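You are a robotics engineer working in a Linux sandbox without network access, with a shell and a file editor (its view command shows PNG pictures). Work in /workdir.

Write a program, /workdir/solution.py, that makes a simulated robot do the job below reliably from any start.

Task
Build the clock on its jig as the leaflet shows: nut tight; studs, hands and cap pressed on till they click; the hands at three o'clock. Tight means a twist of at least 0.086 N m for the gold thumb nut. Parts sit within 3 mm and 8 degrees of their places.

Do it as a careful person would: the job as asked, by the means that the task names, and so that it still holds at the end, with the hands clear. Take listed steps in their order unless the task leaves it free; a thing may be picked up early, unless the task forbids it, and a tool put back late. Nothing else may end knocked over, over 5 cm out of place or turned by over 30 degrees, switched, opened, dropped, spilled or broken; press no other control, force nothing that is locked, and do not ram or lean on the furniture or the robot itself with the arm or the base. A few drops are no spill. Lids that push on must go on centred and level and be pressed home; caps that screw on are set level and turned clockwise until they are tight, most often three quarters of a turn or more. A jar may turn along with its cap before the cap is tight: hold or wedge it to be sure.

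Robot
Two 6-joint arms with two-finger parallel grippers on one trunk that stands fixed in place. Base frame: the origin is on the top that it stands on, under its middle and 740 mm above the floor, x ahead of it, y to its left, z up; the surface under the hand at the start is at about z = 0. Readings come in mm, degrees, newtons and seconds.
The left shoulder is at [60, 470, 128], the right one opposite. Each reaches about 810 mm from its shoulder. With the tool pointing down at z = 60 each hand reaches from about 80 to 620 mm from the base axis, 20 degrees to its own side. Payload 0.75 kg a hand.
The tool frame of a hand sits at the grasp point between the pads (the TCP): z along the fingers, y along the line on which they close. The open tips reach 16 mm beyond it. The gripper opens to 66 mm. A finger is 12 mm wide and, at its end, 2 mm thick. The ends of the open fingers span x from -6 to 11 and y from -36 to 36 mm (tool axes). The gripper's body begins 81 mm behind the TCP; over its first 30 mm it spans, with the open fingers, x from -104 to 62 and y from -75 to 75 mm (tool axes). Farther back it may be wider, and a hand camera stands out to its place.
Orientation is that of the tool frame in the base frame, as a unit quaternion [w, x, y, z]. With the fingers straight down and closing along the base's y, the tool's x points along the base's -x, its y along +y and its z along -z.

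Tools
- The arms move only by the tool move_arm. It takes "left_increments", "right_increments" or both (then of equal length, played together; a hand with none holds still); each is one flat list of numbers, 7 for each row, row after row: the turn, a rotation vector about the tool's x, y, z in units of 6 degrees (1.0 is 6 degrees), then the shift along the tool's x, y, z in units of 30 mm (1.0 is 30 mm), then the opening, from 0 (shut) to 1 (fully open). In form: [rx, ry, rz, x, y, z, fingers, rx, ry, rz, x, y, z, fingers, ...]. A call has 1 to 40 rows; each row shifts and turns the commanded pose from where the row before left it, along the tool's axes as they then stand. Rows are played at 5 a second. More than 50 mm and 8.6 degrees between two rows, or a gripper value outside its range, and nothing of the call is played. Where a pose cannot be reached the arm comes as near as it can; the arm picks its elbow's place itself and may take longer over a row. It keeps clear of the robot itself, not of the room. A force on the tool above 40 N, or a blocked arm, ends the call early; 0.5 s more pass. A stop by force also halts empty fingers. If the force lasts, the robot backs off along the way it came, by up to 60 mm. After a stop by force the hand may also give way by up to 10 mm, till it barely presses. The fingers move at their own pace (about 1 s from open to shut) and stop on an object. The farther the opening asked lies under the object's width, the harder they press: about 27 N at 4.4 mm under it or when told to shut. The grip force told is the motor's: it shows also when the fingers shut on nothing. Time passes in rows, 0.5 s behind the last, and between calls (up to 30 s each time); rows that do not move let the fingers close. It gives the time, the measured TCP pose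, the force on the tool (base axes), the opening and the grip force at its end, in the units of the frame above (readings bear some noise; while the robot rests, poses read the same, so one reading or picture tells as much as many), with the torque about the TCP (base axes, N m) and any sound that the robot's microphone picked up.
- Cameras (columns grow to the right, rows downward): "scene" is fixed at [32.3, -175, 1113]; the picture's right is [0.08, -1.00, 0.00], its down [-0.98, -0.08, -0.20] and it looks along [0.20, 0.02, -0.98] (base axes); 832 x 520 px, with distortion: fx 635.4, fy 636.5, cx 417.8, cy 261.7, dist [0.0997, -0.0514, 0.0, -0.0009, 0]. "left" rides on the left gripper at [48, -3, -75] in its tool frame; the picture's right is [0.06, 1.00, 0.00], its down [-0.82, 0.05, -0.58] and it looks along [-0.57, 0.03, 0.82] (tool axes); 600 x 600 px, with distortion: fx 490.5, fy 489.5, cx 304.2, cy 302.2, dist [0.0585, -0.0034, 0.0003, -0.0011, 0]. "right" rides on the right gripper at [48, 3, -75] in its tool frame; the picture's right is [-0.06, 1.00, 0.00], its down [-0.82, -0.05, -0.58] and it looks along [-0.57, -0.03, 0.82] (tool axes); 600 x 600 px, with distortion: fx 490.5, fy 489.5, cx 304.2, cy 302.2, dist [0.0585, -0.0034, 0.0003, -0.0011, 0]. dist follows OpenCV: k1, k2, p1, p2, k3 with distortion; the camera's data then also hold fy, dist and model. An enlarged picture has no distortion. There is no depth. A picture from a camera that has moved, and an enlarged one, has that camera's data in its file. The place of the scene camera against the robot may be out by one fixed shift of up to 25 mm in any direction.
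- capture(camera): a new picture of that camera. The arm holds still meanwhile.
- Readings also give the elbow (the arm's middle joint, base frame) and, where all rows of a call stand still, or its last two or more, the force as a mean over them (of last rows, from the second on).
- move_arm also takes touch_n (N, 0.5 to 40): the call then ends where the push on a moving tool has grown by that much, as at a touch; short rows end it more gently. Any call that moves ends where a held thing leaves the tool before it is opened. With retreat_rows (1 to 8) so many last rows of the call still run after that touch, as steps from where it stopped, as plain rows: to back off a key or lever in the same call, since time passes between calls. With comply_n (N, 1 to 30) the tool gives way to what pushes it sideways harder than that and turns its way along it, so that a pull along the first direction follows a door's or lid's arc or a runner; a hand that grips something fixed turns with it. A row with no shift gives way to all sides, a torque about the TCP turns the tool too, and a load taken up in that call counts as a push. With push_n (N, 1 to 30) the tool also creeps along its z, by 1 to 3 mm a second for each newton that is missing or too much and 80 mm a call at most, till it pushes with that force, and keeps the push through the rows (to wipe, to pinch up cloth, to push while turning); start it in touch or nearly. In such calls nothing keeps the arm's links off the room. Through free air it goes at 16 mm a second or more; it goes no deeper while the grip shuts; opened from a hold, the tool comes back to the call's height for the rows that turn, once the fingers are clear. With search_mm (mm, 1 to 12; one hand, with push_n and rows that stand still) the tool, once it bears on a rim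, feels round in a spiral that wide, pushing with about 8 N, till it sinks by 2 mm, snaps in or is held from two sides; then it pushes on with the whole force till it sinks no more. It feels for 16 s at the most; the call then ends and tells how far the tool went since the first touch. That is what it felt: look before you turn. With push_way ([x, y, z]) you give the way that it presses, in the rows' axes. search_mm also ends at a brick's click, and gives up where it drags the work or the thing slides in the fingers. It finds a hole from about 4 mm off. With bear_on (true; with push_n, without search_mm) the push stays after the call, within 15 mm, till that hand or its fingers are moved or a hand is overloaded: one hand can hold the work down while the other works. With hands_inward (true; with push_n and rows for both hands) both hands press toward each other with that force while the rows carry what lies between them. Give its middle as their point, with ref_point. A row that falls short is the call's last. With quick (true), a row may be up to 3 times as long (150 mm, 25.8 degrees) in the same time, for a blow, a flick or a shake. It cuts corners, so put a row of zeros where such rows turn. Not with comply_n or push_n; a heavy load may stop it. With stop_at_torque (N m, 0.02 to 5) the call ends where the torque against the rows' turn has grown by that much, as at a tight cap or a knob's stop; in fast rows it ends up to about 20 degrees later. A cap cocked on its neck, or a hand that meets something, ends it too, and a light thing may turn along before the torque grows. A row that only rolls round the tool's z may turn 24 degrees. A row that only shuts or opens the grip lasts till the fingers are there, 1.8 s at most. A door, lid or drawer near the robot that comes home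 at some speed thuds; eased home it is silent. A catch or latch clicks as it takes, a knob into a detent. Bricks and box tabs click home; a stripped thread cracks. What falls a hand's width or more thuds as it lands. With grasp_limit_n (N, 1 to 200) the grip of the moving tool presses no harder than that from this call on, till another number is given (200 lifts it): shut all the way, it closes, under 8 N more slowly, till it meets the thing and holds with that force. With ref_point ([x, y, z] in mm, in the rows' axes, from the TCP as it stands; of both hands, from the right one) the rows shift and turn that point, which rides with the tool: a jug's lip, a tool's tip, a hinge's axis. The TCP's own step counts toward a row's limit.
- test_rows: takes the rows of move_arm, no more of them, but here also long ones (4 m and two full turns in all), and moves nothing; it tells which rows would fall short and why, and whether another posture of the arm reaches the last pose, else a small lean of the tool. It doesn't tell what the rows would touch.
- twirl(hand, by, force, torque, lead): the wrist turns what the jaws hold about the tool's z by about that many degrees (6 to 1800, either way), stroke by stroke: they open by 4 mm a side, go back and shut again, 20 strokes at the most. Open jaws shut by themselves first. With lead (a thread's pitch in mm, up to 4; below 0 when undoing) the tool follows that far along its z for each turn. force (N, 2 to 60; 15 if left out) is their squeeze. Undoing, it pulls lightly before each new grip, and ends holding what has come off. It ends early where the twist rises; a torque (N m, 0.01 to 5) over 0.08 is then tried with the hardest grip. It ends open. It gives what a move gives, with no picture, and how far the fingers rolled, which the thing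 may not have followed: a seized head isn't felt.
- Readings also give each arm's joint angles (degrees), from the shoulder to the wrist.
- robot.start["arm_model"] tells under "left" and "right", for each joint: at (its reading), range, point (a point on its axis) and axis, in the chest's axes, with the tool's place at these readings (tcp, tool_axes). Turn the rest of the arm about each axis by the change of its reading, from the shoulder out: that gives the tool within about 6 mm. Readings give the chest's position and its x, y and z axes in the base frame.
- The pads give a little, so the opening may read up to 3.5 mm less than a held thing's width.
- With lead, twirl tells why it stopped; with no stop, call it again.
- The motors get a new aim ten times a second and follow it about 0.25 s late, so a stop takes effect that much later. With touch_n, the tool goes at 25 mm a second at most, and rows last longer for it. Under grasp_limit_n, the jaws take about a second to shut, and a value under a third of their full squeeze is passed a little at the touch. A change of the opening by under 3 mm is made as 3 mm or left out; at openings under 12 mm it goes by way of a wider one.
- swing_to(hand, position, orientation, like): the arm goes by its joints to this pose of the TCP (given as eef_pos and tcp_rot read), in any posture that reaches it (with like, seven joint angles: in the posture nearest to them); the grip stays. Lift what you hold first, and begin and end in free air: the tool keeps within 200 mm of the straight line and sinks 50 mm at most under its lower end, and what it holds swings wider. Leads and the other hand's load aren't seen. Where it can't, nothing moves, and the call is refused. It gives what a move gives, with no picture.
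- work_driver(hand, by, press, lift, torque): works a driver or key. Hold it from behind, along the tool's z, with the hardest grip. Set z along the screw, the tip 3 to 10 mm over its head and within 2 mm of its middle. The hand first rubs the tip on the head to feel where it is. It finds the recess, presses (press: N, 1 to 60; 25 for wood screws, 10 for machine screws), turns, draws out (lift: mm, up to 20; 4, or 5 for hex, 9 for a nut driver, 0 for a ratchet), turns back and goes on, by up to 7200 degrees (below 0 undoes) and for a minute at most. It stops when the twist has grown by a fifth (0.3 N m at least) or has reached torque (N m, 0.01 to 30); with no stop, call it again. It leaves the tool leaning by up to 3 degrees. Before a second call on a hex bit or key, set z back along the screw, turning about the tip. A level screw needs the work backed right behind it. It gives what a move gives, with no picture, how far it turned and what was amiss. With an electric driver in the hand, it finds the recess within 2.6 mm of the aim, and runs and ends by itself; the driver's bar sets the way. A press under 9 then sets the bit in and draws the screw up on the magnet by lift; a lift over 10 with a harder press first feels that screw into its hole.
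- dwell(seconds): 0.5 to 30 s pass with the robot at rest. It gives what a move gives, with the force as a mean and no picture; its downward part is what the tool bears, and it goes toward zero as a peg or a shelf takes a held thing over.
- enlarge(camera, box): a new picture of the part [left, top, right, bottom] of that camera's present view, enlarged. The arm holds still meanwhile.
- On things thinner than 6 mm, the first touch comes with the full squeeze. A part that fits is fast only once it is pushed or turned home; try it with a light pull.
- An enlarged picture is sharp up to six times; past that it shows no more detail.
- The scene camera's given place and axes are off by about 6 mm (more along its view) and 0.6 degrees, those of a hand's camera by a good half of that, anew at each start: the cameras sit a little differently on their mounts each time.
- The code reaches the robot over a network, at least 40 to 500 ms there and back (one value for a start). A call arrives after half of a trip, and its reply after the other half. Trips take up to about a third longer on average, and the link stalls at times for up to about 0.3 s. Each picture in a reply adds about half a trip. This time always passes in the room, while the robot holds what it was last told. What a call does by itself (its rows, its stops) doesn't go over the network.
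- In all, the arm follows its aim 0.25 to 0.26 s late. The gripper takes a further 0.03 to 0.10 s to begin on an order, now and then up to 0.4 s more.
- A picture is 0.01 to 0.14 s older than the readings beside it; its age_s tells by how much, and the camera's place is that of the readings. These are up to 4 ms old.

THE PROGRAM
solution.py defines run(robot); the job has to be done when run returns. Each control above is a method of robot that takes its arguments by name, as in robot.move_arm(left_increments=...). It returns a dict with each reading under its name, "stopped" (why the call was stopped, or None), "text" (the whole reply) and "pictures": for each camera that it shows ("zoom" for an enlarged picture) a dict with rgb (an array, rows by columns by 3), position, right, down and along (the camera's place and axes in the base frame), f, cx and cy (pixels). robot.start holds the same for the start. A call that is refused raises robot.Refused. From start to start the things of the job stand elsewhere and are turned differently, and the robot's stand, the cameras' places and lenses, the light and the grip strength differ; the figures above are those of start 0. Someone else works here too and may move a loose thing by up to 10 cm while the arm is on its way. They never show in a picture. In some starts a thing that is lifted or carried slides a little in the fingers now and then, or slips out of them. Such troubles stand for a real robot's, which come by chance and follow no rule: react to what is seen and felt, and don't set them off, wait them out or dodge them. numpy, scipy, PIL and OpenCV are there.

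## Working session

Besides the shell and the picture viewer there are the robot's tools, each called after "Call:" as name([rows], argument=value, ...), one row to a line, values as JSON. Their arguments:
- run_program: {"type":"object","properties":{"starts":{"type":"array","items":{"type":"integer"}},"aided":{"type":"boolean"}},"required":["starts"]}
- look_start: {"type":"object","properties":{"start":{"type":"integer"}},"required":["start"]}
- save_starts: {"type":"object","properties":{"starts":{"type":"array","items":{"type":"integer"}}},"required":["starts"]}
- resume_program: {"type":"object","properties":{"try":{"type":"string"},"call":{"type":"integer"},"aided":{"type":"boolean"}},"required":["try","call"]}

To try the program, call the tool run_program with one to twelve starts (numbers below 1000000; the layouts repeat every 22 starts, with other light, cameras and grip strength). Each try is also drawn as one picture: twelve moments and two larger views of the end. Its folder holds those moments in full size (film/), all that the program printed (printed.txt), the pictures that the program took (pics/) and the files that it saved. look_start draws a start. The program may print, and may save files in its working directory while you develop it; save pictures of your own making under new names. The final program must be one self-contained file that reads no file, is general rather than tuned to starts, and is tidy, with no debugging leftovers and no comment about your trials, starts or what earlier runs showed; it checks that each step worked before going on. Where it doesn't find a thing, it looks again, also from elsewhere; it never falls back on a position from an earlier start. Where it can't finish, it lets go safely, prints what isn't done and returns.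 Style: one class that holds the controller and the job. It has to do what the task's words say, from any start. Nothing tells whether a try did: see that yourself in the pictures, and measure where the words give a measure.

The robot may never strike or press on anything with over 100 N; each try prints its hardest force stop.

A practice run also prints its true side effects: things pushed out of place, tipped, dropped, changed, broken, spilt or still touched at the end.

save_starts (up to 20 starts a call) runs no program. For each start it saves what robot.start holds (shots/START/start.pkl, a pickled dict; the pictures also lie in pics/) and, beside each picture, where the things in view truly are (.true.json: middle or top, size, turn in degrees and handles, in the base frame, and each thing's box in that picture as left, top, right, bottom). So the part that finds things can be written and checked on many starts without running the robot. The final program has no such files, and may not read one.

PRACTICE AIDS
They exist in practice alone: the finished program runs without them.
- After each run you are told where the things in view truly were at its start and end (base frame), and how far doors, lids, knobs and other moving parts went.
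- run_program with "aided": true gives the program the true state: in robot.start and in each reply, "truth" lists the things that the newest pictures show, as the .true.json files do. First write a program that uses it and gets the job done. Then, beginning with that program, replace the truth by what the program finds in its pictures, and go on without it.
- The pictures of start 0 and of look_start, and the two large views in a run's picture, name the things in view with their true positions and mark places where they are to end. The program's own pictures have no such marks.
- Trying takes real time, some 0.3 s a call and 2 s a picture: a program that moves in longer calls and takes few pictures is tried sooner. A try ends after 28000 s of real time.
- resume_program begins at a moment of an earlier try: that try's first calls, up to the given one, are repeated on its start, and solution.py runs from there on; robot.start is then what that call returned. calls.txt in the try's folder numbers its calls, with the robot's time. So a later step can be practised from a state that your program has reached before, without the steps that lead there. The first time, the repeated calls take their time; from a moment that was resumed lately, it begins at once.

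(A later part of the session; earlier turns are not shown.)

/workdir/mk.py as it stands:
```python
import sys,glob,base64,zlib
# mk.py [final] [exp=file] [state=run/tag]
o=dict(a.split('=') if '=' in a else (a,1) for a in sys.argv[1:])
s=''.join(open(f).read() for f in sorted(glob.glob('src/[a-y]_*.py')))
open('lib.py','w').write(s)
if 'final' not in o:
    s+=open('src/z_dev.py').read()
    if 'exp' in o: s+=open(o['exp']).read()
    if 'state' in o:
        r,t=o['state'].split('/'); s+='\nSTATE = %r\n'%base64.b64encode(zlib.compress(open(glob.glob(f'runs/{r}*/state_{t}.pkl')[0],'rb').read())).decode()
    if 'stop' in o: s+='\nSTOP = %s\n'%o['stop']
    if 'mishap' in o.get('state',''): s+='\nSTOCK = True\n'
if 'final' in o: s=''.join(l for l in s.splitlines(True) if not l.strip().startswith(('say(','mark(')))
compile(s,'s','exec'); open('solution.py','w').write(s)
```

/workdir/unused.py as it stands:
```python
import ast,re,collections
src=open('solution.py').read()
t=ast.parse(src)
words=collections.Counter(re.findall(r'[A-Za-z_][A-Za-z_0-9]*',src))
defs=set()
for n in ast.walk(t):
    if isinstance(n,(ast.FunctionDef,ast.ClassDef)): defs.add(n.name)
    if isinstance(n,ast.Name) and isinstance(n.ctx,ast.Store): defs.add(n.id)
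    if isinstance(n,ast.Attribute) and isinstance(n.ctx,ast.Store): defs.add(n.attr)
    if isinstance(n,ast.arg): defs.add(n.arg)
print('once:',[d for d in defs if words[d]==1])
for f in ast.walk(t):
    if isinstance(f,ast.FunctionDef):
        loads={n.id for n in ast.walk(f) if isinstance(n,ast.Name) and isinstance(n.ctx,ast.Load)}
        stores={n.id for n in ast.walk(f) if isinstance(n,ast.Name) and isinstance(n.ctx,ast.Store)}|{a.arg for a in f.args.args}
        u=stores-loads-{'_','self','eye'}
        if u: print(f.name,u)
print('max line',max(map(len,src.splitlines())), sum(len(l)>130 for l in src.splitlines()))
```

Call:
run_program(starts=[134,135,136,137,138,139,140,141,142,143,144,145], aided=true)

```text
start 134: the program ran to its end; ended at 159 s after 94 calls; force stops 0; side effects: none; picture: runs/048_start134/film.png
truly, at the start (base frame, mm): clock movement middle [524.0, 109.0, 30.0], turned -15.0 degrees; poured dial middle [208.0, -68.0, 43.0], turned -65.0 degrees; rubber washer middle [341.0, -339.0, 22.0], turned 96.0 degrees; steel washer middle [347.0, -393.0, 21.0], turned 96.0 degrees; gold thumb nut middle [353.0, -445.0, 16.0], turned 96.0 degrees; gold stud middle [259.0, -493.0, 14.0], turned 96.0 degrees; gold stud middle [299.0, -440.0, 14.0], turned 96.0 degrees; gold stud middle [203.0, -403.0, 14.0], turned 96.0 degrees; gold stud middle [208.0, -451.0, 14.0], turned 96.0 degrees; pearl stud middle [197.0, -355.0, 14.0], turned 96.0 degrees; pearl stud middle [248.0, -398.0, 14.0], turned 96.0 degrees; pearl stud middle [213.0, -498.0, 14.0], turned 96.0 degrees; pearl stud middle [289.0, -345.0, 14.0], turned 96.0 degrees; pearl stud middle [254.0, -446.0, 14.0], turned 96.0 degrees; pearl stud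 middle [305.0, -488.0, 14.0], turned 96.0 degrees; pearl stud middle [294.0, -393.0, 14.0], turned 96.0 degrees
truly, at the end (base frame, mm): clock movement middle [361.0, -185.0, 56.0], turned -90.0 degrees; poured dial middle [208.0, -68.0, 43.0], turned -65.0 degrees; rubber washer middle [341.0, -339.0, 22.0], turned 96.0 degrees; steel washer middle [347.0, -393.0, 21.0], turned 96.0 degrees; gold thumb nut middle [353.0, -445.0, 16.0], turned 96.0 degrees; gold stud middle [259.0, -493.0, 14.0], turned 96.0 degrees; gold stud middle [299.0, -440.0, 14.0], turned 96.0 degrees; gold stud middle [203.0, -403.0, 14.0], turned 96.0 degrees; gold stud middle [208.0, -451.0, 14.0], turned 96.0 degrees; pearl stud middle [197.0, -355.0, 14.0], turned 96.0 degrees; pearl stud middle [248.0, -398.0, 14.0], turned 96.0 degrees; pearl stud middle [213.0, -498.0, 14.0], turned 96.0 degrees; pearl stud middle [289.0, -345.0, 14.0], turned 96.0 degrees; pearl stud middle [254.0, -446.0, 14.0], turned 96.0 degrees; pearl stud middle [305.0, -488.0, 14.0], turned 96.0 degrees; pearl stud middle [294.0, -393.0, 14.0], turned 96.0 degrees
DROP ('movement', 0.3) 54 [520.  95. 108.]
movement: it slipped out of the fingers
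KeyError('stop') ['attempt']

start 135: the program ran to its end; ended at 214 s after 159 calls; force stops 0; side effects: none; picture: runs/048_start135/film.png
truly, at the start (base frame, mm): clock movement middle [423.0, 90.0, 30.0], turned -31.0 degrees; poured dial middle [201.0, -24.0, 43.0], turned -85.0 degrees; rubber washer middle [335.0, -353.0, 22.0], turned 95.0 degrees; steel washer middle [340.0, -407.0, 21.0], turned 95.0 degrees; gold thumb nut middle [344.0, -458.0, 16.0], turned 95.0 degrees; gold stud middle [249.0, -505.0, 14.0], turned 95.0 degrees; gold stud middle [291.0, -453.0, 14.0], turned 95.0 degrees; gold stud middle [195.0, -414.0, 14.0], turned 95.0 degrees; gold stud middle [199.0, -462.0, 14.0], turned 95.0 degrees; pearl stud middle [190.0, -366.0, 14.0], turned 95.0 degrees; pearl stud middle [240.0, -410.0, 14.0], turned 95.0 degrees; pearl stud middle [203.0, -509.0, 14.0], turned 95.0 degrees; pearl stud middle [282.0, -358.0, 14.0], turned 95.0 degrees; pearl stud middle [245.0, -457.0, 14.0], turned 95.0 degrees; pearl stud middle [295.0, -501.0, 14.0], turned 95.0 degrees; pearl stud middle [286.0, -406.0, 14.0], turned 95.0 degrees
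truly, at the end (base frame, mm): clock movement middle [311.0, -185.0, 56.0], turned -90.0 degrees; poured dial middle [201.0, -24.0, 43.0], turned -85.0 degrees; rubber washer middle [340.0, -345.0, 22.0], turned 101.0 degrees; steel washer middle [340.0, -407.0, 21.0], turned 95.0 degrees; gold thumb nut middle [344.0, -458.0, 16.0], turned 95.0 degrees; gold stud middle [249.0, -505.0, 14.0], turned 95.0 degrees; gold stud middle [291.0, -453.0, 14.0], turned 95.0 degrees; gold stud middle [195.0, -414.0, 14.0], turned 95.0 degrees; gold stud middle [199.0, -462.0, 14.0], turned 95.0 degrees; pearl stud middle [190.0, -366.0, 14.0], turned 95.0 degrees; pearl stud middle [240.0, -410.0, 14.0], turned 95.0 degrees; pearl stud middle [203.0, -509.0, 14.0], turned 95.0 degrees; pearl stud middle [282.0, -358.0, 14.0], turned 95.0 degrees; pearl stud middle [245.0, -457.0, 14.0], turned 95.0 degrees; pearl stud middle [295.0, -501.0, 14.0], turned 95.0 degrees; pearl stud middle [286.0, -406.0, 14.0], turned 95.0 degrees
DROP ('rubber washer', 0.3) 79 [ 338. -352.   81.]
rubber washer: it slipped out of the fingers
tilted rubber washer [340.0, -345.0, 22.0] 45
rubber washer: it is not where it was
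tilted rubber washer [340.0, -345.0, 22.0] 45
rubber washer: it is not where it was
tilted rubber washer [340.0, -345.0, 22.0] 45
rubber washer: it is not where it was
tilted rubber washer [340.0, -345.0, 22.0] 45
Stopped: the rubber washer was not found. Not done: rubber washer, dial, steel washer, nut, gold stud, pearl stud, hour hand, minute hand, cap.

start 136: the program ran to its end; ended at 398 s after 252 calls; force stops 0; side effects: none; picture: runs/048_start136/film.png
truly, at the start (base frame, mm): clock movement middle [499.0, 105.0, 30.0], turned 22.0 degrees; poured dial middle [288.0, -10.0, 43.0], turned -46.0 degrees; rubber washer middle [358.0, -366.0, 22.0], turned 83.0 degrees; steel washer middle [351.0, -419.0, 21.0], turned 83.0 degrees; gold thumb nut middle [345.0, -471.0, 16.0], turned 83.0 degrees; gold stud middle [242.0, -497.0, 14.0], turned 83.0 degrees; gold stud middle [294.0, -455.0, 14.0], turned 83.0 degrees; gold stud middle [208.0, -396.0, 14.0], turned 83.0 degrees; gold stud middle [202.0, -443.0, 14.0], turned 83.0 degrees; pearl stud middle [214.0, -348.0, 14.0], turned 83.0 degrees; pearl stud middle [254.0, -401.0, 14.0], turned 83.0 degrees; pearl stud middle [197.0, -491.0, 14.0], turned 83.0 degrees; pearl stud middle [305.0, -359.0, 14.0], turned 83.0 degrees; pearl stud middle [248.0, -449.0, 14.0], turned 83.0 degrees; pearl stud middle [288.0, -502.0, 14.0], turned 83.0 degrees; pearl stud middle [300.0, -407.0, 14.0], turned 83.0 degrees
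truly, at the end (base frame, mm): clock movement middle [361.0, -184.0, 56.0], turned -90.0 degrees; poured dial middle [348.0, -184.0, 49.0], turned -90.0 degrees; steel washer middle [328.0, -199.0, 53.0], turned 140.0 degrees; gold thumb nut middle [345.0, -471.0, 16.0], turned 83.0 degrees; gold stud middle [242.0, -497.0, 14.0], turned 83.0 degrees; gold stud middle [294.0, -455.0, 14.0], turned 83.0 degrees; gold stud middle [208.0, -396.0, 14.0], turned 83.0 degrees; gold stud middle [202.0, -443.0, 14.0], turned 83.0 degrees; pearl stud middle [214.0, -348.0, 14.0], turned 83.0 degrees; pearl stud middle [254.0, -401.0, 14.0], turned 83.0 degrees; pearl stud middle [197.0, -491.0, 14.0], turned 83.0 degrees; pearl stud middle [305.0, -359.0, 14.0], turned 83.0 degrees; pearl stud middle [248.0, -449.0, 14.0], turned 83.0 degrees; pearl stud middle [288.0, -502.0, 14.0], turned 83.0 degrees; pearl stud middle [300.0, -407.0, 14.0], turned 83.0 degrees; pearl stud middle [260.0, -354.0, 14.0], turned 83.0 degrees
DROP ('steel washer', 0.95) 171 [ 343. -190.  103.]
steel washer: it slipped out of the fingers
tilted steel washer [327.0, -201.0, 53.0] 180
steel washer: the fingers missed it
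tilted steel washer [327.0, -200.0, 53.0] 180
steel washer: the fingers missed it
tilted steel washer [327.0, -199.0, 53.0] 180
steel washer: the fingers missed it
tilted steel washer [328.0, -199.0, 53.0] 180
steel washer: the fingers missed it
tilted steel washer [328.0, -199.0, 53.0] 180
steel washer: the fingers missed it
Stopped: the steel washer could not be fitted. Not done: steel washer, nut, gold stud, pearl stud, hour hand, minute hand, cap.

start 137: the program ran to its end; ended at 224 s after 129 calls; force stops 0; side effects: none; picture: runs/048_start137/film.png
truly, at the start (base frame, mm): clock movement middle [544.0, 72.0, 30.0], turned -26.0 degrees; poured dial middle [214.0, -8.0, 43.0], turned -55.0 degrees; rubber washer middle [388.0, -357.0, 22.0], turned 88.0 degrees; steel washer middle [386.0, -411.0, 21.0], turned 88.0 degrees; gold thumb nut middle [384.0, -463.0, 16.0], turned 88.0 degrees; gold stud middle [284.0, -497.0, 14.0], turned 88.0 degrees; gold stud middle [331.0, -451.0, 14.0], turned 88.0 degrees; gold stud middle [241.0, -399.0, 14.0], turned 88.0 degrees; gold stud middle [239.0, -447.0, 14.0], turned 88.0 degrees; pearl stud middle [243.0, -351.0, 14.0], turned 88.0 degrees; pearl stud middle [287.0, -401.0, 14.0], turned 88.0 degrees; pearl stud middle [238.0, -495.0, 14.0], turned 88.0 degrees; pearl stud middle [335.0, -355.0, 14.0], turned 88.0 degrees; pearl stud middle [285.0, -449.0, 14.0], turned 88.0 degrees; pearl stud middle [330.0, -499.0, 14.0], turned 88.0 degrees; pearl stud middle [333.0, -403.0, 14.0], turned 88.0 degrees
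truly, at the end (base frame, mm): clock movement middle [361.0, -185.0, 56.0], turned -90.0 degrees; poured dial middle [214.0, -8.0, 43.0], turned -55.0 degrees; rubber washer middle [347.0, -185.0, 62.0], turned 116.0 degrees; steel washer middle [386.0, -411.0, 21.0], turned 88.0 degrees; gold thumb nut middle [384.0, -463.0, 16.0], turned 88.0 degrees; gold stud middle [284.0, -497.0, 14.0], turned 88.0 degrees; gold stud middle [331.0, -451.0, 14.0], turned 88.0 degrees; gold stud middle [241.0, -399.0, 14.0], turned 88.0 degrees; gold stud middle [239.0, -447.0, 14.0], turned 88.0 degrees; pearl stud middle [243.0, -351.0, 14.0], turned 88.0 degrees; pearl stud middle [287.0, -401.0, 14.0], turned 88.0 degrees; pearl stud middle [238.0, -495.0, 14.0], turned 88.0 degrees; pearl stud middle [335.0, -355.0, 14.0], turned 88.0 degrees; pearl stud middle [285.0, -449.0, 14.0], turned 88.0 degrees; pearl stud middle [330.0, -499.0, 14.0], turned 88.0 degrees; pearl stud middle [333.0, -403.0, 14.0], turned 88.0 degrees
DROP ('rubber washer', 0.99) 101 [ 355. -184.  104.]
rubber washer: it slipped out of the fingers
tilted rubber washer [347.0, -185.0, 62.0] 20
Stopped: the rubber washer was not found. Not done: rubber washer, dial, steel washer, nut, gold stud, pearl stud, hour hand, minute hand, cap.

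start 138: the program ran to its end; ended at 517 s after 341 calls; force stops 0; side effects: none; picture: runs/048_start138/film.png
truly, at the start (base frame, mm): clock movement middle [434.0, 100.0, 30.0], turned 31.0 degrees; poured dial middle [197.0, 11.0, 43.0], turned -86.0 degrees; rubber washer middle [354.0, -340.0, 22.0], turned 84.0 degrees; steel washer middle [348.0, -394.0, 21.0], turned 84.0 degrees; gold thumb nut middle [342.0, -446.0, 16.0], turned 84.0 degrees; gold stud middle [240.0, -472.0, 14.0], turned 84.0 degrees; gold stud middle [291.0, -430.0, 14.0], turned 84.0 degrees; gold stud middle [205.0, -372.0, 14.0], turned 84.0 degrees; gold stud middle [199.0, -419.0, 14.0], turned 84.0 degrees; pearl stud middle [210.0, -324.0, 14.0], turned 84.0 degrees; pearl stud middle [250.0, -377.0, 14.0], turned 84.0 degrees; pearl stud middle [194.0, -467.0, 14.0], turned 84.0 degrees; pearl stud middle [301.0, -334.0, 14.0], turned 84.0 degrees; pearl stud middle [245.0, -425.0, 14.0], turned 84.0 degrees; pearl stud middle [285.0, -477.0, 14.0], turned 84.0 degrees; pearl stud middle [296.0, -382.0, 14.0], turned 84.0 degrees
truly, at the end (base frame, mm): clock movement middle [311.0, -185.0, 57.0], turned -91.0 degrees; poured dial middle [298.0, -185.0, 49.0], turned -90.0 degrees; steel washer middle [298.0, -184.0, 53.0], turned 119.0 degrees; gold thumb nut middle [298.0, -185.0, 59.0], turned 91.0 degrees; gold stud middle [239.0, -472.0, 14.0], turned 84.0 degrees; gold stud middle [365.0, -185.0, 55.0], turned 146.0 degrees; gold stud middle [204.0, -372.0, 14.0], turned 84.0 degrees; gold stud middle [199.0, -419.0, 14.0], turned 84.0 degrees; pearl stud middle [209.0, -324.0, 14.0], turned 84.0 degrees; pearl stud middle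 [250.0, -377.0, 14.0], turned 84.0 degrees; pearl stud middle [193.0, -467.0, 14.0], turned 84.0 degrees; pearl stud middle [301.0, -334.0, 14.0], turned 84.0 degrees; pearl stud middle [244.0, -425.0, 14.0], turned 84.0 degrees; pearl stud middle [285.0, -477.0, 14.0], turned 84.0 degrees; pearl stud middle [295.0, -382.0, 14.0], turned 84.0 degrees; pearl stud middle [255.0, -329.0, 14.0], turned 84.0 degrees
DROP ('gold stud', 0.15) 306 [ 291. -431.   82.]
gold stud: it slipped out of the fingers
KeyError('stop') ['attempt']

start 139: the program ran to its end; ended at 532 s after 342 calls; force stops 0; side effects: none; picture: runs/048_start139/film.png
truly, at the start (base frame, mm): clock movement middle [448.0, 36.0, 30.0], turned -2.0 degrees; poured dial middle [280.0, 27.0, 43.0], turned -81.0 degrees; rubber washer middle [341.0, -327.0, 22.0], turned 91.0 degrees; steel washer middle [342.0, -381.0, 21.0], turned 91.0 degrees; gold thumb nut middle [344.0, -433.0, 16.0], turned 91.0 degrees; gold stud middle [246.0, -474.0, 14.0], turned 91.0 degrees; gold stud middle [290.0, -424.0, 14.0], turned 91.0 degrees; gold stud middle [197.0, -379.0, 14.0], turned 91.0 degrees; gold stud middle [198.0, -427.0, 14.0], turned 91.0 degrees; pearl stud middle [196.0, -331.0, 14.0], turned 91.0 degrees; pearl stud middle [243.0, -378.0, 14.0], turned 91.0 degrees; pearl stud middle [200.0, -475.0, 14.0], turned 91.0 degrees; pearl stud middle [288.0, -328.0, 14.0], turned 91.0 degrees; pearl stud middle [244.0, -426.0, 14.0], turned 91.0 degrees; pearl stud middle [292.0, -472.0, 14.0], turned 91.0 degrees; pearl stud middle [289.0, -376.0, 14.0], turned 91.0 degrees
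truly, at the end (base frame, mm): clock movement middle [361.0, -185.0, 57.0], turned -91.0 degrees; poured dial middle [348.0, -184.0, 49.0], turned -91.0 degrees; steel washer middle [348.0, -184.0, 53.0], turned 116.0 degrees; gold thumb nut middle [348.0, -185.0, 59.0], turned 95.0 degrees; gold stud middle [245.0, -474.0, 14.0], turned 91.0 degrees; gold stud middle [415.0, -185.0, 55.0], turned -155.0 degrees; gold stud middle [197.0, -379.0, 14.0], turned 91.0 degrees; gold stud middle [198.0, -427.0, 14.0], turned 91.0 degrees; pearl stud middle [196.0, -331.0, 14.0], turned 91.0 degrees; pearl stud middle [243.0, -378.0, 14.0], turned 91.0 degrees; pearl stud middle [199.0, -475.0, 14.0], turned 91.0 degrees; pearl stud middle [288.0, -328.0, 14.0], turned 91.0 degrees; pearl stud middle [244.0, -426.0, 14.0], turned 91.0 degrees; pearl stud middle [291.0, -472.0, 14.0], turned 91.0 degrees; pearl stud middle [289.0, -376.0, 14.0], turned 91.0 degrees; pearl stud middle [242.0, -330.0, 14.0], turned 91.0 degrees
DROP ('gold stud', 0.5) 309 [ 370. -332.  123.]
gold stud: it slipped out of the fingers
KeyError('stop') ['attempt']

start 140: the program ran to its end; ended at 621 s after 445 calls; force stops 0; side effects: none; picture: runs/048_start140/film.png
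truly, at the start (base frame, mm): clock movement middle [407.0, 14.0, 30.0], turned -19.0 degrees; poured dial middle [190.0, 42.0, 43.0], turned -72.0 degrees; rubber washer middle [351.0, -326.0, 22.0], turned 92.0 degrees; steel washer middle [353.0, -380.0, 21.0], turned 92.0 degrees; gold thumb nut middle [355.0, -432.0, 16.0], turned 92.0 degrees; gold stud middle [257.0, -473.0, 14.0], turned 92.0 degrees; gold stud middle [301.0, -423.0, 14.0], turned 92.0 degrees; gold stud middle [208.0, -379.0, 14.0], turned 92.0 degrees; gold stud middle [209.0, -427.0, 14.0], turned 92.0 degrees; pearl stud middle [206.0, -331.0, 14.0], turned 92.0 degrees; pearl stud middle [254.0, -377.0, 14.0], turned 92.0 degrees; pearl stud middle [211.0, -475.0, 14.0], turned 92.0 degrees; pearl stud middle [298.0, -327.0, 14.0], turned 92.0 degrees; pearl stud middle [255.0, -425.0, 14.0], turned 92.0 degrees; pearl stud middle [303.0, -471.0, 14.0], turned 92.0 degrees; pearl stud middle [300.0, -375.0, 14.0], turned 92.0 degrees
truly, at the end (base frame, mm): clock movement middle [311.0, -185.0, 57.0], turned -90.0 degrees; poured dial middle [298.0, -186.0, 49.0], turned -89.0 degrees; steel washer middle [298.0, -186.0, 53.0], turned 118.0 degrees; gold thumb nut middle [298.0, -185.0, 59.0], turned 89.0 degrees; gold stud middle [298.0, -253.0, 55.0], turned 116.0 degrees; gold stud middle [365.0, -185.0, 55.0], turned 174.0 degrees; gold stud middle [231.0, -187.0, 55.0], turned 124.0 degrees; gold stud middle [297.0, -119.0, 55.0], turned 57.0 degrees; pearl stud middle [205.0, -331.0, 14.0], turned 92.0 degrees; pearl stud middle [253.0, -377.0, 14.0], turned 92.0 degrees; pearl stud middle [210.0, -475.0, 14.0], turned 92.0 degrees; pearl stud middle [356.0, -219.0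, 55.0], turned 147.0 degrees; pearl stud middle [255.0, -425.0, 14.0], turned 92.0 degrees; pearl stud middle [302.0, -472.0, 14.0], turned 92.0 degrees; pearl stud middle [299.0, -376.0, 14.0], turned 92.0 degrees; pearl stud middle [251.0, -329.0, 14.0], turned 92.0 degrees
DROP ('pearl stud', 0.15) 412 [ 309. -326.   63.]
pearl stud: it slipped out of the fingers
KeyError('stop') ['attempt']

start 141: the program ran to its end; ended at 747 s after 475 calls; force stops 0; side effects: none; picture: runs/048_start141/film.png
truly, at the start (base frame, mm): clock movement middle [446.0, 34.0, 30.0], turned 21.0 degrees; poured dial middle [214.0, -21.0, 43.0], turned -59.0 degrees; rubber washer middle [410.0, -365.0, 22.0], turned 76.0 degrees; steel washer middle [397.0, -417.0, 21.0], turned 76.0 degrees; gold thumb nut middle [384.0, -467.0, 16.0], turned 76.0 degrees; gold stud middle [279.0, -480.0, 14.0], turned 76.0 degrees; gold stud middle [335.0, -445.0, 14.0], turned 76.0 degrees; gold stud middle [258.0, -376.0, 14.0], turned 76.0 degrees; gold stud middle [246.0, -422.0, 14.0], turned 76.0 degrees; pearl stud middle [270.0, -329.0, 14.0], turned 76.0 degrees; pearl stud middle [302.0, -387.0, 14.0], turned 76.0 degrees; pearl stud middle [234.0, -469.0, 14.0], turned 76.0 degrees; pearl stud middle [359.0, -352.0, 14.0], turned 76.0 degrees; pearl stud middle [291.0, -433.0, 14.0], turned 76.0 degrees; pearl stud middle [323.0, -491.0, 14.0], turned 76.0 degrees; pearl stud middle [347.0, -398.0, 14.0], turned 76.0 degrees
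truly, at the end (base frame, mm): clock movement middle [361.0, -185.0, 57.0], turned -90.0 degrees; poured dial middle [348.0, -186.0, 49.0], turned -89.0 degrees; steel washer middle [348.0, -186.0, 53.0], turned 109.0 degrees; gold thumb nut middle [348.0, -185.0, 59.0], turned 85.0 degrees; gold stud middle [348.0, -253.0, 55.0], turned 120.0 degrees; gold stud middle [415.0, -185.0, 55.0], turned 165.0 degrees; gold stud middle [281.0, -186.0, 55.0], turned 109.0 degrees; gold stud middle [347.0, -119.0, 55.0], turned 5.0 degrees; pearl stud middle [269.0, -329.0, 14.0], turned 76.0 degrees; pearl stud middle [302.0, -387.0, 14.0], turned 76.0 degrees; pearl stud middle [406.0, -219.0, 55.0], turned -165.0 degrees; pearl stud middle [346.0, -398.0, 14.0], turned 76.0 degrees; pearl stud middle [313.0, -340.0, 14.0], turned 76.0 degrees; short hour hand middle [458.0, -396.0, 15.0], turned -104.0 degrees; long minute hand middle [463.0, -499.0, 15.0], turned -14.0 degrees; black end cap middle [401.0, -517.0, 16.0], turned 76.0 degrees
DROP ('pearl stud', 0.8) 441 [ 400. -236.  105.]
pearl stud: it slipped out of the fingers
KeyError('stop') ['attempt']

start 142: the program ran to its end; ended at 591 s after 366 calls; force stops 0; side effects: none; picture: runs/048_start142/film.png
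truly, at the start (base frame, mm): clock movement middle [408.0, 87.0, 30.0], turned 7.0 degrees; poured dial middle [241.0, 14.0, 43.0], turned -66.0 degrees; rubber washer middle [335.0, -316.0, 22.0], turned 88.0 degrees; steel washer middle [333.0, -370.0, 21.0], turned 88.0 degrees; gold thumb nut middle [331.0, -422.0, 16.0], turned 88.0 degrees; gold stud middle [231.0, -457.0, 14.0], turned 88.0 degrees; gold stud middle [278.0, -410.0, 14.0], turned 88.0 degrees; gold stud middle [188.0, -359.0, 14.0], turned 88.0 degrees; gold stud middle [186.0, -407.0, 14.0], turned 88.0 degrees; pearl stud middle [190.0, -311.0, 14.0], turned 88.0 degrees; pearl stud middle [234.0, -361.0, 14.0], turned 88.0 degrees; pearl stud middle [185.0, -455.0, 14.0], turned 88.0 degrees; pearl stud middle [282.0, -315.0, 14.0], turned 88.0 degrees; pearl stud middle [232.0, -409.0, 14.0], turned 88.0 degrees; pearl stud middle [277.0, -458.0, 14.0], turned 88.0 degrees; pearl stud middle [280.0, -363.0, 14.0], turned 88.0 degrees
truly, at the end (base frame, mm): clock movement middle [311.0, -185.0, 57.0], turned -90.0 degrees; poured dial middle [298.0, -185.0, 49.0], turned -90.0 degrees; steel washer middle [298.0, -185.0, 53.0], turned 116.0 degrees; gold thumb nut middle [298.0, -185.0, 59.0], turned 98.0 degrees; gold stud middle [231.0, -457.0, 14.0], turned 88.0 degrees; gold stud middle [365.0, -185.0, 55.0], turned -125.0 degrees; gold stud middle [188.0, -359.0, 14.0], turned 88.0 degrees; gold stud middle [186.0, -407.0, 14.0], turned 88.0 degrees; pearl stud middle [190.0, -311.0, 14.0], turned 88.0 degrees; pearl stud middle [234.0, -361.0, 14.0], turned 88.0 degrees; pearl stud middle [185.0, -455.0, 14.0], turned 88.0 degrees; pearl stud middle [282.0, -315.0, 14.0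], turned 88.0 degrees; pearl stud middle [232.0, -409.0, 14.0], turned 88.0 degrees; pearl stud middle [277.0, -458.0, 14.0], turned 88.0 degrees; pearl stud middle [280.0, -363.0, 14.0], turned 88.0 degrees; pearl stud middle [236.0, -313.0, 14.0], turned 88.0 degrees
DROP ('gold stud', 0.85) 329 [ 362. -205.  110.]
gold stud: it slipped out of the fingers
KeyError('stop') ['attempt']

start 143: the program ran to its end; ended at 486 s after 326 calls; force stops 0; side effects: none; picture: runs/048_start143/film.png
truly, at the start (base frame, mm): clock movement middle [432.0, 55.0, 30.0], turned -33.0 degrees; poured dial middle [198.0, -64.0, 43.0], turned -75.0 degrees; rubber washer middle [339.0, -352.0, 22.0], turned 99.0 degrees; steel washer middle [348.0, -406.0, 21.0], turned 99.0 degrees; gold thumb nut middle [356.0, -457.0, 16.0], turned 99.0 degrees; gold stud middle [264.0, -510.0, 14.0], turned 99.0 degrees; gold stud middle [302.0, -456.0, 14.0], turned 99.0 degrees; gold stud middle [204.0, -423.0, 14.0], turned 99.0 degrees; gold stud middle [211.0, -470.0, 14.0], turned 99.0 degrees; pearl stud middle [196.0, -376.0, 14.0], turned 99.0 degrees; pearl stud middle [249.0, -416.0, 14.0], turned 99.0 degrees; pearl stud middle [219.0, -518.0, 14.0], turned 99.0 degrees; pearl stud middle [287.0, -361.0, 14.0], turned 99.0 degrees; pearl stud middle [257.0, -463.0, 14.0], turned 99.0 degrees; pearl stud middle [310.0, -503.0, 14.0], turned 99.0 degrees; pearl stud middle [294.0, -408.0, 14.0], turned 99.0 degrees
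truly, at the end (base frame, mm): clock movement middle [361.0, -185.0, 57.0], turned -91.0 degrees; poured dial middle [347.0, -185.0, 49.0], turned -90.0 degrees; steel washer middle [348.0, -185.0, 53.0], turned 116.0 degrees; gold thumb nut middle [348.0, -185.0, 59.0], turned 75.0 degrees; gold stud middle [264.0, -510.0, 14.0], turned 99.0 degrees; gold stud middle [302.0, -456.0, 14.0], turned 99.0 degrees; gold stud middle [204.0, -423.0, 14.0], turned 99.0 degrees; gold stud middle [211.0, -470.0, 14.0], turned 99.0 degrees; pearl stud middle [196.0, -376.0, 14.0], turned 99.0 degrees; pearl stud middle [249.0, -416.0, 14.0], turned 99.0 degrees; pearl stud middle [219.0, -518.0, 14.0], turned 99.0 degrees; pearl stud middle [287.0, -361.0, 14.0], turned 99.0 degrees; pearl stud middle [257.0, -463.0, 14.0], turned 99.0 degrees; pearl stud middle [310.0, -503.0, 14.0], turned 99.0 degrees; pearl stud middle [294.0, -408.0, 14.0], turned 99.0 degrees; pearl stud middle [241.0, -368.0, 14.0], turned 99.0 degrees
nut: it is not where it was
DROP ('nut', 0.8) 177 [ 371. -218.  103.]
nut: it slipped out of the fingers
KeyError('stop') ['attempt']

start 144: the program ran to its end; ended at 202 s after 146 calls; force stops 0; side effects: none; picture: runs/048_start144/film.png
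truly, at the start (base frame, mm): clock movement middle [477.0, 77.0, 30.0], turned -18.0 degrees; poured dial middle [242.0, 70.0, 43.0], turned -74.0 degrees; rubber washer middle [345.0, -361.0, 22.0], turned 90.0 degrees; steel washer middle [344.0, -415.0, 21.0], turned 90.0 degrees; gold thumb nut middle [344.0, -467.0, 16.0], turned 90.0 degrees; gold stud middle [245.0, -505.0, 14.0], turned 90.0 degrees; gold stud middle [291.0, -457.0, 14.0], turned 90.0 degrees; gold stud middle [199.0, -409.0, 14.0], turned 90.0 degrees; gold stud middle [199.0, -457.0, 14.0], turned 90.0 degrees; pearl stud middle [200.0, -361.0, 14.0], turned 90.0 degrees; pearl stud middle [245.0, -409.0, 14.0], turned 90.0 degrees; pearl stud middle [199.0, -505.0, 14.0], turned 90.0 degrees; pearl stud middle [292.0, -361.0, 14.0], turned 90.0 degrees; pearl stud middle [245.0, -457.0, 14.0], turned 90.0 degrees; pearl stud middle [291.0, -505.0, 14.0], turned 90.0 degrees; pearl stud middle [291.0, -409.0, 14.0], turned 90.0 degrees
truly, at the end (base frame, mm): clock movement middle [311.0, -185.0, 56.0], turned -90.0 degrees; poured dial middle [242.0, 70.0, 43.0], turned -74.0 degrees; rubber washer middle [299.0, -185.0, 44.0], turned -19.0 degrees; steel washer middle [344.0, -415.0, 21.0], turned 90.0 degrees; gold thumb nut middle [344.0, -467.0, 16.0], turned 90.0 degrees; gold stud middle [245.0, -505.0, 14.0], turned 90.0 degrees; gold stud middle [291.0, -457.0, 14.0], turned 90.0 degrees; gold stud middle [199.0, -409.0, 14.0], turned 90.0 degrees; gold stud middle [199.0, -457.0, 14.0], turned 90.0 degrees; pearl stud middle [199.0, -361.0, 14.0], turned 90.0 degrees; pearl stud middle [245.0, -409.0, 14.0], turned 90.0 degrees; pearl stud middle [199.0, -505.0, 14.0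], turned 90.0 degrees; pearl stud middle [291.0, -361.0, 14.0], turned 90.0 degrees; pearl stud middle [245.0, -457.0, 14.0], turned 90.0 degrees; pearl stud middle [291.0, -409.0, 14.0], turned 90.0 degrees; pearl stud middle [245.0, -361.0, 14.0], turned 90.0 degrees
DROP ('rubber washer', 0.75) 104 [ 325. -257.  106.]
rubber washer: it slipped out of the fingers
tilted rubber washer [298.0, -304.0, 2.0] 180
KeyError('stop') ['attempt']

start 145: the program ran to its end; ended at 804 s after 470 calls; force stops 0; side effects: none; picture: runs/048_start145/film.png
truly, at the start (base frame, mm): clock movement middle [495.0, 90.0, 30.0], turned -10.0 degrees; poured dial middle [202.0, -60.0, 43.0], turned -36.0 degrees; rubber washer middle [420.0, -335.0, 22.0], turned 89.0 degrees; steel washer middle [418.0, -389.0, 21.0], turned 89.0 degrees; gold thumb nut middle [417.0, -441.0, 16.0], turned 89.0 degrees; gold stud middle [317.0, -477.0, 14.0], turned 89.0 degrees; gold stud middle [364.0, -430.0, 14.0], turned 89.0 degrees; gold stud middle [274.0, -380.0, 14.0], turned 89.0 degrees; gold stud middle [272.0, -428.0, 14.0], turned 89.0 degrees; pearl stud middle [275.0, -332.0, 14.0], turned 89.0 degrees; pearl stud middle [320.0, -381.0, 14.0], turned 89.0 degrees; pearl stud middle [271.0, -476.0, 14.0], turned 89.0 degrees; pearl stud middle [367.0, -334.0, 14.0], turned 89.0 degrees; pearl stud middle [318.0, -429.0, 14.0], turned 89.0 degrees; pearl stud middle [363.0, -478.0, 14.0], turned 89.0 degrees; pearl stud middle [366.0, -382.0, 14.0], turned 89.0 degrees
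truly, at the end (base frame, mm): clock movement middle [361.0, -185.0, 57.0], turned -90.0 degrees; poured dial middle [347.0, -186.0, 49.0], turned -90.0 degrees; rubber washer middle [348.0, -185.0, 44.0], turned 117.0 degrees; steel washer middle [347.0, -186.0, 53.0], turned 120.0 degrees; gold thumb nut middle [348.0, -185.0, 59.0], turned 90.0 degrees; gold stud middle [348.0, -253.0, 55.0], turned 112.0 degrees; gold stud middle [414.0, -185.0, 55.0], turned 166.0 degrees; gold stud middle [280.0, -186.0, 55.0], turned 117.0 degrees; gold stud middle [347.0, -119.0, 55.0], turned 50.0 degrees; pearl stud middle [274.0, -332.0, 14.0], turned 89.0 degrees; pearl stud middle [319.0, -381.0, 14.0], turned 89.0 degrees; pearl stud middle [270.0, -476.0, 14.0], turned 89.0 degrees; pearl stud middle [354.0, -291.0, 7.0], turned -34.0 degrees; pearl stud middle [318.0, -429.0, 14.0], turned 89.0 degrees; pearl stud middle [362.0, -478.0, 14.0], turned 89.0 degrees; pearl stud middle [365.0, -382.0, 14.0], turned 89.0 degrees
movement: it is not where it was
DROP ('pearl stud', 0.45) 439 [ 380. -301.  107.]
pearl stud: it slipped out of the fingers
tilted pearl stud [354.0, -291.0, 7.0] 91
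Stopped: the pearl stud was not found. Not done: pearl stud, hour hand, minute hand, cap.
```

```bash
cd /workdir && python3 mk.py final && python3 unused.py; cp solution.py final_b.py; wc solution.py final_a.py; diff final_a.py final_b.py | head -400
```

```text
once: ['__init__']
kind {'peg', 'blade', 'radius', 'on_blue', 'entry', 'side', 'colour', 'free', 'bore', 'height', 'grip', 'clicks'}
max line 139 13
  1813  11302  91382 solution.py
  1746  10882  87720 final_a.py
  3559  22184 179102 total
474a475,477
> PEG_HULL = np.vstack([arc(np.array([0, 0, z]), radius, 12)[:, :3] for z, radius in ((-9, 7), (0, 7), (8, 4))])
> 
> 
721a725
>         self.knocks = 0         # the stops by force in the present attempt
795a800
>         self.check_force()
808a814,819
>     def check_force(self):
>         self.knocks += "force" in str(self.reply["stopped"])
>         if self.knocks > 3:
>             self.knocks = 0
>             raise Unfinished("the hand keeps meeting something")
> 
937,938c948,953
<         postures = [posture(self.as_read(arm, T), arm.side) for T in tools]
<         return min(min(self.room(arm, q), 2 * (abs(q[4]) - 8), q[2] - 32, 25) for q in postures)
---
>         def margin(T):
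>             q = posture(T, arm.side)
>             beyond = max(norm((T @ inv(FLANGE))[:3, 3] - shoulder(arm.side)) - STRETCH, 0)
>             return min(self.room(arm, q), 2 * (abs(q[4]) - 8), q[2] - 32 - beyond, 25)
> 
>         return min(margin(self.as_read(arm, T)) for T in tools)
1178a1194
>         self.sounds.clear()
1284,1287c1300,1302
<     def seat_movement(self):
<         """Takes the movement by its shaft and sets it into the nest, with its hanger towards the pin."""
<         def merit(option):
<             arm, yaw, lean = option
---
>     def plan_movement(self, *places):
>         """The best way to take the movement to one of some places."""
>         def plan(arm, yaw, lean, place):
1289c1304,1305
<             return self.ease(arm, take, self.nest() @ inv(self.where("movement")) @ take) + lean / 10
---
>             merit = self.ease(arm, take, place @ inv(self.where("movement")) @ take) + lean / 10
>             return SimpleNamespace(arm=arm, yaw=yaw, lean=lean, place=place, merit=merit)
1291,1292c1307,1311
<         self.busy = "movement"
<         arm, yaw, lean = max(itertools.product((self.right, self.left), range(-180, 180, 10), (0, -20, -35, -45, -55)), key=merit)
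---
>         options = itertools.product((self.right, self.left), range(-180, 180, 10), (0, -20, -35, -45, -55), places)
>         return max(itertools.starmap(plan, options), key=lambda option: option.merit)
> 
>     def take_movement(self, arm, yaw, lean):
>         """Closes in on the movement by the hand's camera and lifts it by its shaft."""
1299a1319,1343
>         self.move(arm, raised(self.tool(arm), 20))
>         self.look(arm)
> 
>     def fetch_movement(self):
>         """Brings the movement to a free spot beside the jig."""
>         jig = self.where("jig")[:3, 3]
>         spots = jig + np.array(list(itertools.product(range(-40, 160, 10), range(170, 280, 10), [0])))
>         room = np.minimum(from_post(spots, self.stand, DIAL_R, STAND_Z), self.from_backdrop(spots))
>         spot = spots[np.argmax(np.minimum(room, 80) - norm(spots - jig, axis=1) / 10)]
>         plan = self.plan_movement(*(pose(rz(yaw_of(self.where("movement")) + angle), spot) for angle in (-25, 15)))
>         self.take_movement(plan.arm, plan.yaw, plan.lean)
>         plan.arm.load.origin = plan.place
>         self.put_back(plan.arm)
>         self.park(plan.arm)
>         self.find("movement")
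> 
>     def seat_movement(self):
>         """Sets the movement into the nest, with its hanger towards the pin."""
>         self.busy = "movement"
>         plan = self.plan_movement(self.nest())
>         if plan.merit < 4:      # no one grip suits both ends of the way
>             self.fetch_movement()
>             plan = self.plan_movement(self.nest())
>         arm = plan.arm
>         self.take_movement(arm, plan.yaw, plan.lean)
1301,1302d1344
<             self.move(arm, raised(self.tool(arm), 20))
<             self.look(arm)
1464c1506,1521
<     def find_part(self, part):
---
>     def resting_place(self, kind, seats, eye, seen):
>         """On what and where a part lies that shows from the eye in line with a point: in one of some seats, or else
>         on the highest thing that is there.  Outside of a hole, a stud stands on its peg."""
>         def at(height):
>             return eye + (seen - eye) * (height - eye[2]) / (seen[2] - eye[2])
> 
>         for base, seat in seats:
>             if norm(at(seat[2]) - seat) < 4:
>                 return base, seat
>         for height in (self.where("dial")[2, 3] + DIAL_H, MAT_Z, JIG_Z, 0):
>             base, level = self.ground(at(height + kind.peg))
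>             if level == height:
>                 break
>         return base, at(height + kind.peg)
> 
>     def find_part(self, part, base, home):
1466c1523,1527
<         kind = KINDS[part.name]
---
>         kind, mat, goal = KINDS[part.name], self.where("mat"), apply(self.where(base), home[:3, 3])
>         seats = [(base, goal)] + [("mat", apply(mat, peg)) for peg in PEGS if kind.bore > 4]
>         if kind.peg:
>             seats += [("mat", apply(mat, place)) for name, place, _ in POCKETS if KINDS[name].peg]
>             seats += [("dial", apply(self.where("dial"), hole_place(hour))) for hour in range(12)]
1468d1528
<             to_camera, eye = inv(view.camera), view.camera[:3, 3]
1471,1482c1531,1541
<                     hide(view, to_camera @ self.place_of(other), part_hulls(other.name), 2)
<             yaws = range(0, 360, 6) if kind.blade else [0]
<             for fit in (fit for on_mat in (True, False)
<                         for fit in scan(view, part_shape(part.name, on_mat), MAT_Z, place[:2] - 125, place[:2] + 125, yaws, 0.8, 8)):
<                 at = fit.pose[:3, 3]
<                 for _ in range(2):
<                     base, height = self.ground(at)
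<                     at = eye + (at - eye) * (height - eye[2]) / (at[2] - eye[2])
<                 if fit.match > 0.7 and all(norm(at - tried) > 6 for tried in part.tried):
<                     part.tried.append(at)
<                     part.on, part.pose, part.doubt = base, inv(self.where(base)) @ pose(fit.pose[:3, :3], at), 4
<                     return
---
>                     hide(view, inv(view.camera) @ self.place_of(other), part_hulls(other.name), 2)
>             hide(view, inv(view.camera) @ mat, [PEG_HULL + peg for peg in PEGS if kind.bore < 4], 2)
>             for shape in (part_shape(part.name, True), part_shape(part.name, False)):
>                 for fit in scan(view, shape, MAT_Z, place[:2] - 125, place[:2] + 125, range(0, 360, 6) if kind.blade else [0], 0.8, 8):
>                     on, at = self.resting_place(kind, seats, view.camera[:3, 3], fit.pose[:3, 3])
>                     there = fit_pose(view, shape, pose(fit.pose[:3, :3], at), spread(1.5, 1.5, 0, 0, 0, 2 * bool(kind.blade)))
>                     if max(fit.match, there.match) > 0.7 and all(norm(at - tried) > 6 for tried in part.tried):
>                         part.tried.append(at)
>                         part.on, part.doubt, part.placed = on, 4, at is goal
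>                         part.pose = home if part.placed else inv(self.where(on)) @ there.pose
>                         return
1490c1549,1553
<         distances = [from_post(at, apply(self.where("mat"), peg), 10, 30) for peg in PEGS if part.doubt > 1]
---
>         distances = []
>         if part.doubt > 1:      # it has left its pocket
>             distances += [from_post(at, apply(self.where("mat"), peg), 10, 30) for peg in PEGS]
>             distances += [from_post(at, apply(self.where("jig"), post), 12, POST_Z) for post in POSTS]
>             distances += [from_block(at, self.where("jig"), 36, 36, NEST_Z + CASE_H)]
1523a1587,1588
>         if max(options)[0] < -25 and part.doubt > 1:
>             raise Unfinished("the %s lies where the hand can't get at it" % part.name)
1544a1610,1611
>             if self.knocks > 1:
>                 raise Mishap("the fingers can't get at it")
1567d1633
<         self.sounds.clear()
1660a1727,1728
>             if not part.on:
>                 self.find_part(part, base, home)
1664,1665d1731
<                 if not part.on:
<                     self.find_part(part)
1717a1784
>             self.knocks = 0
```

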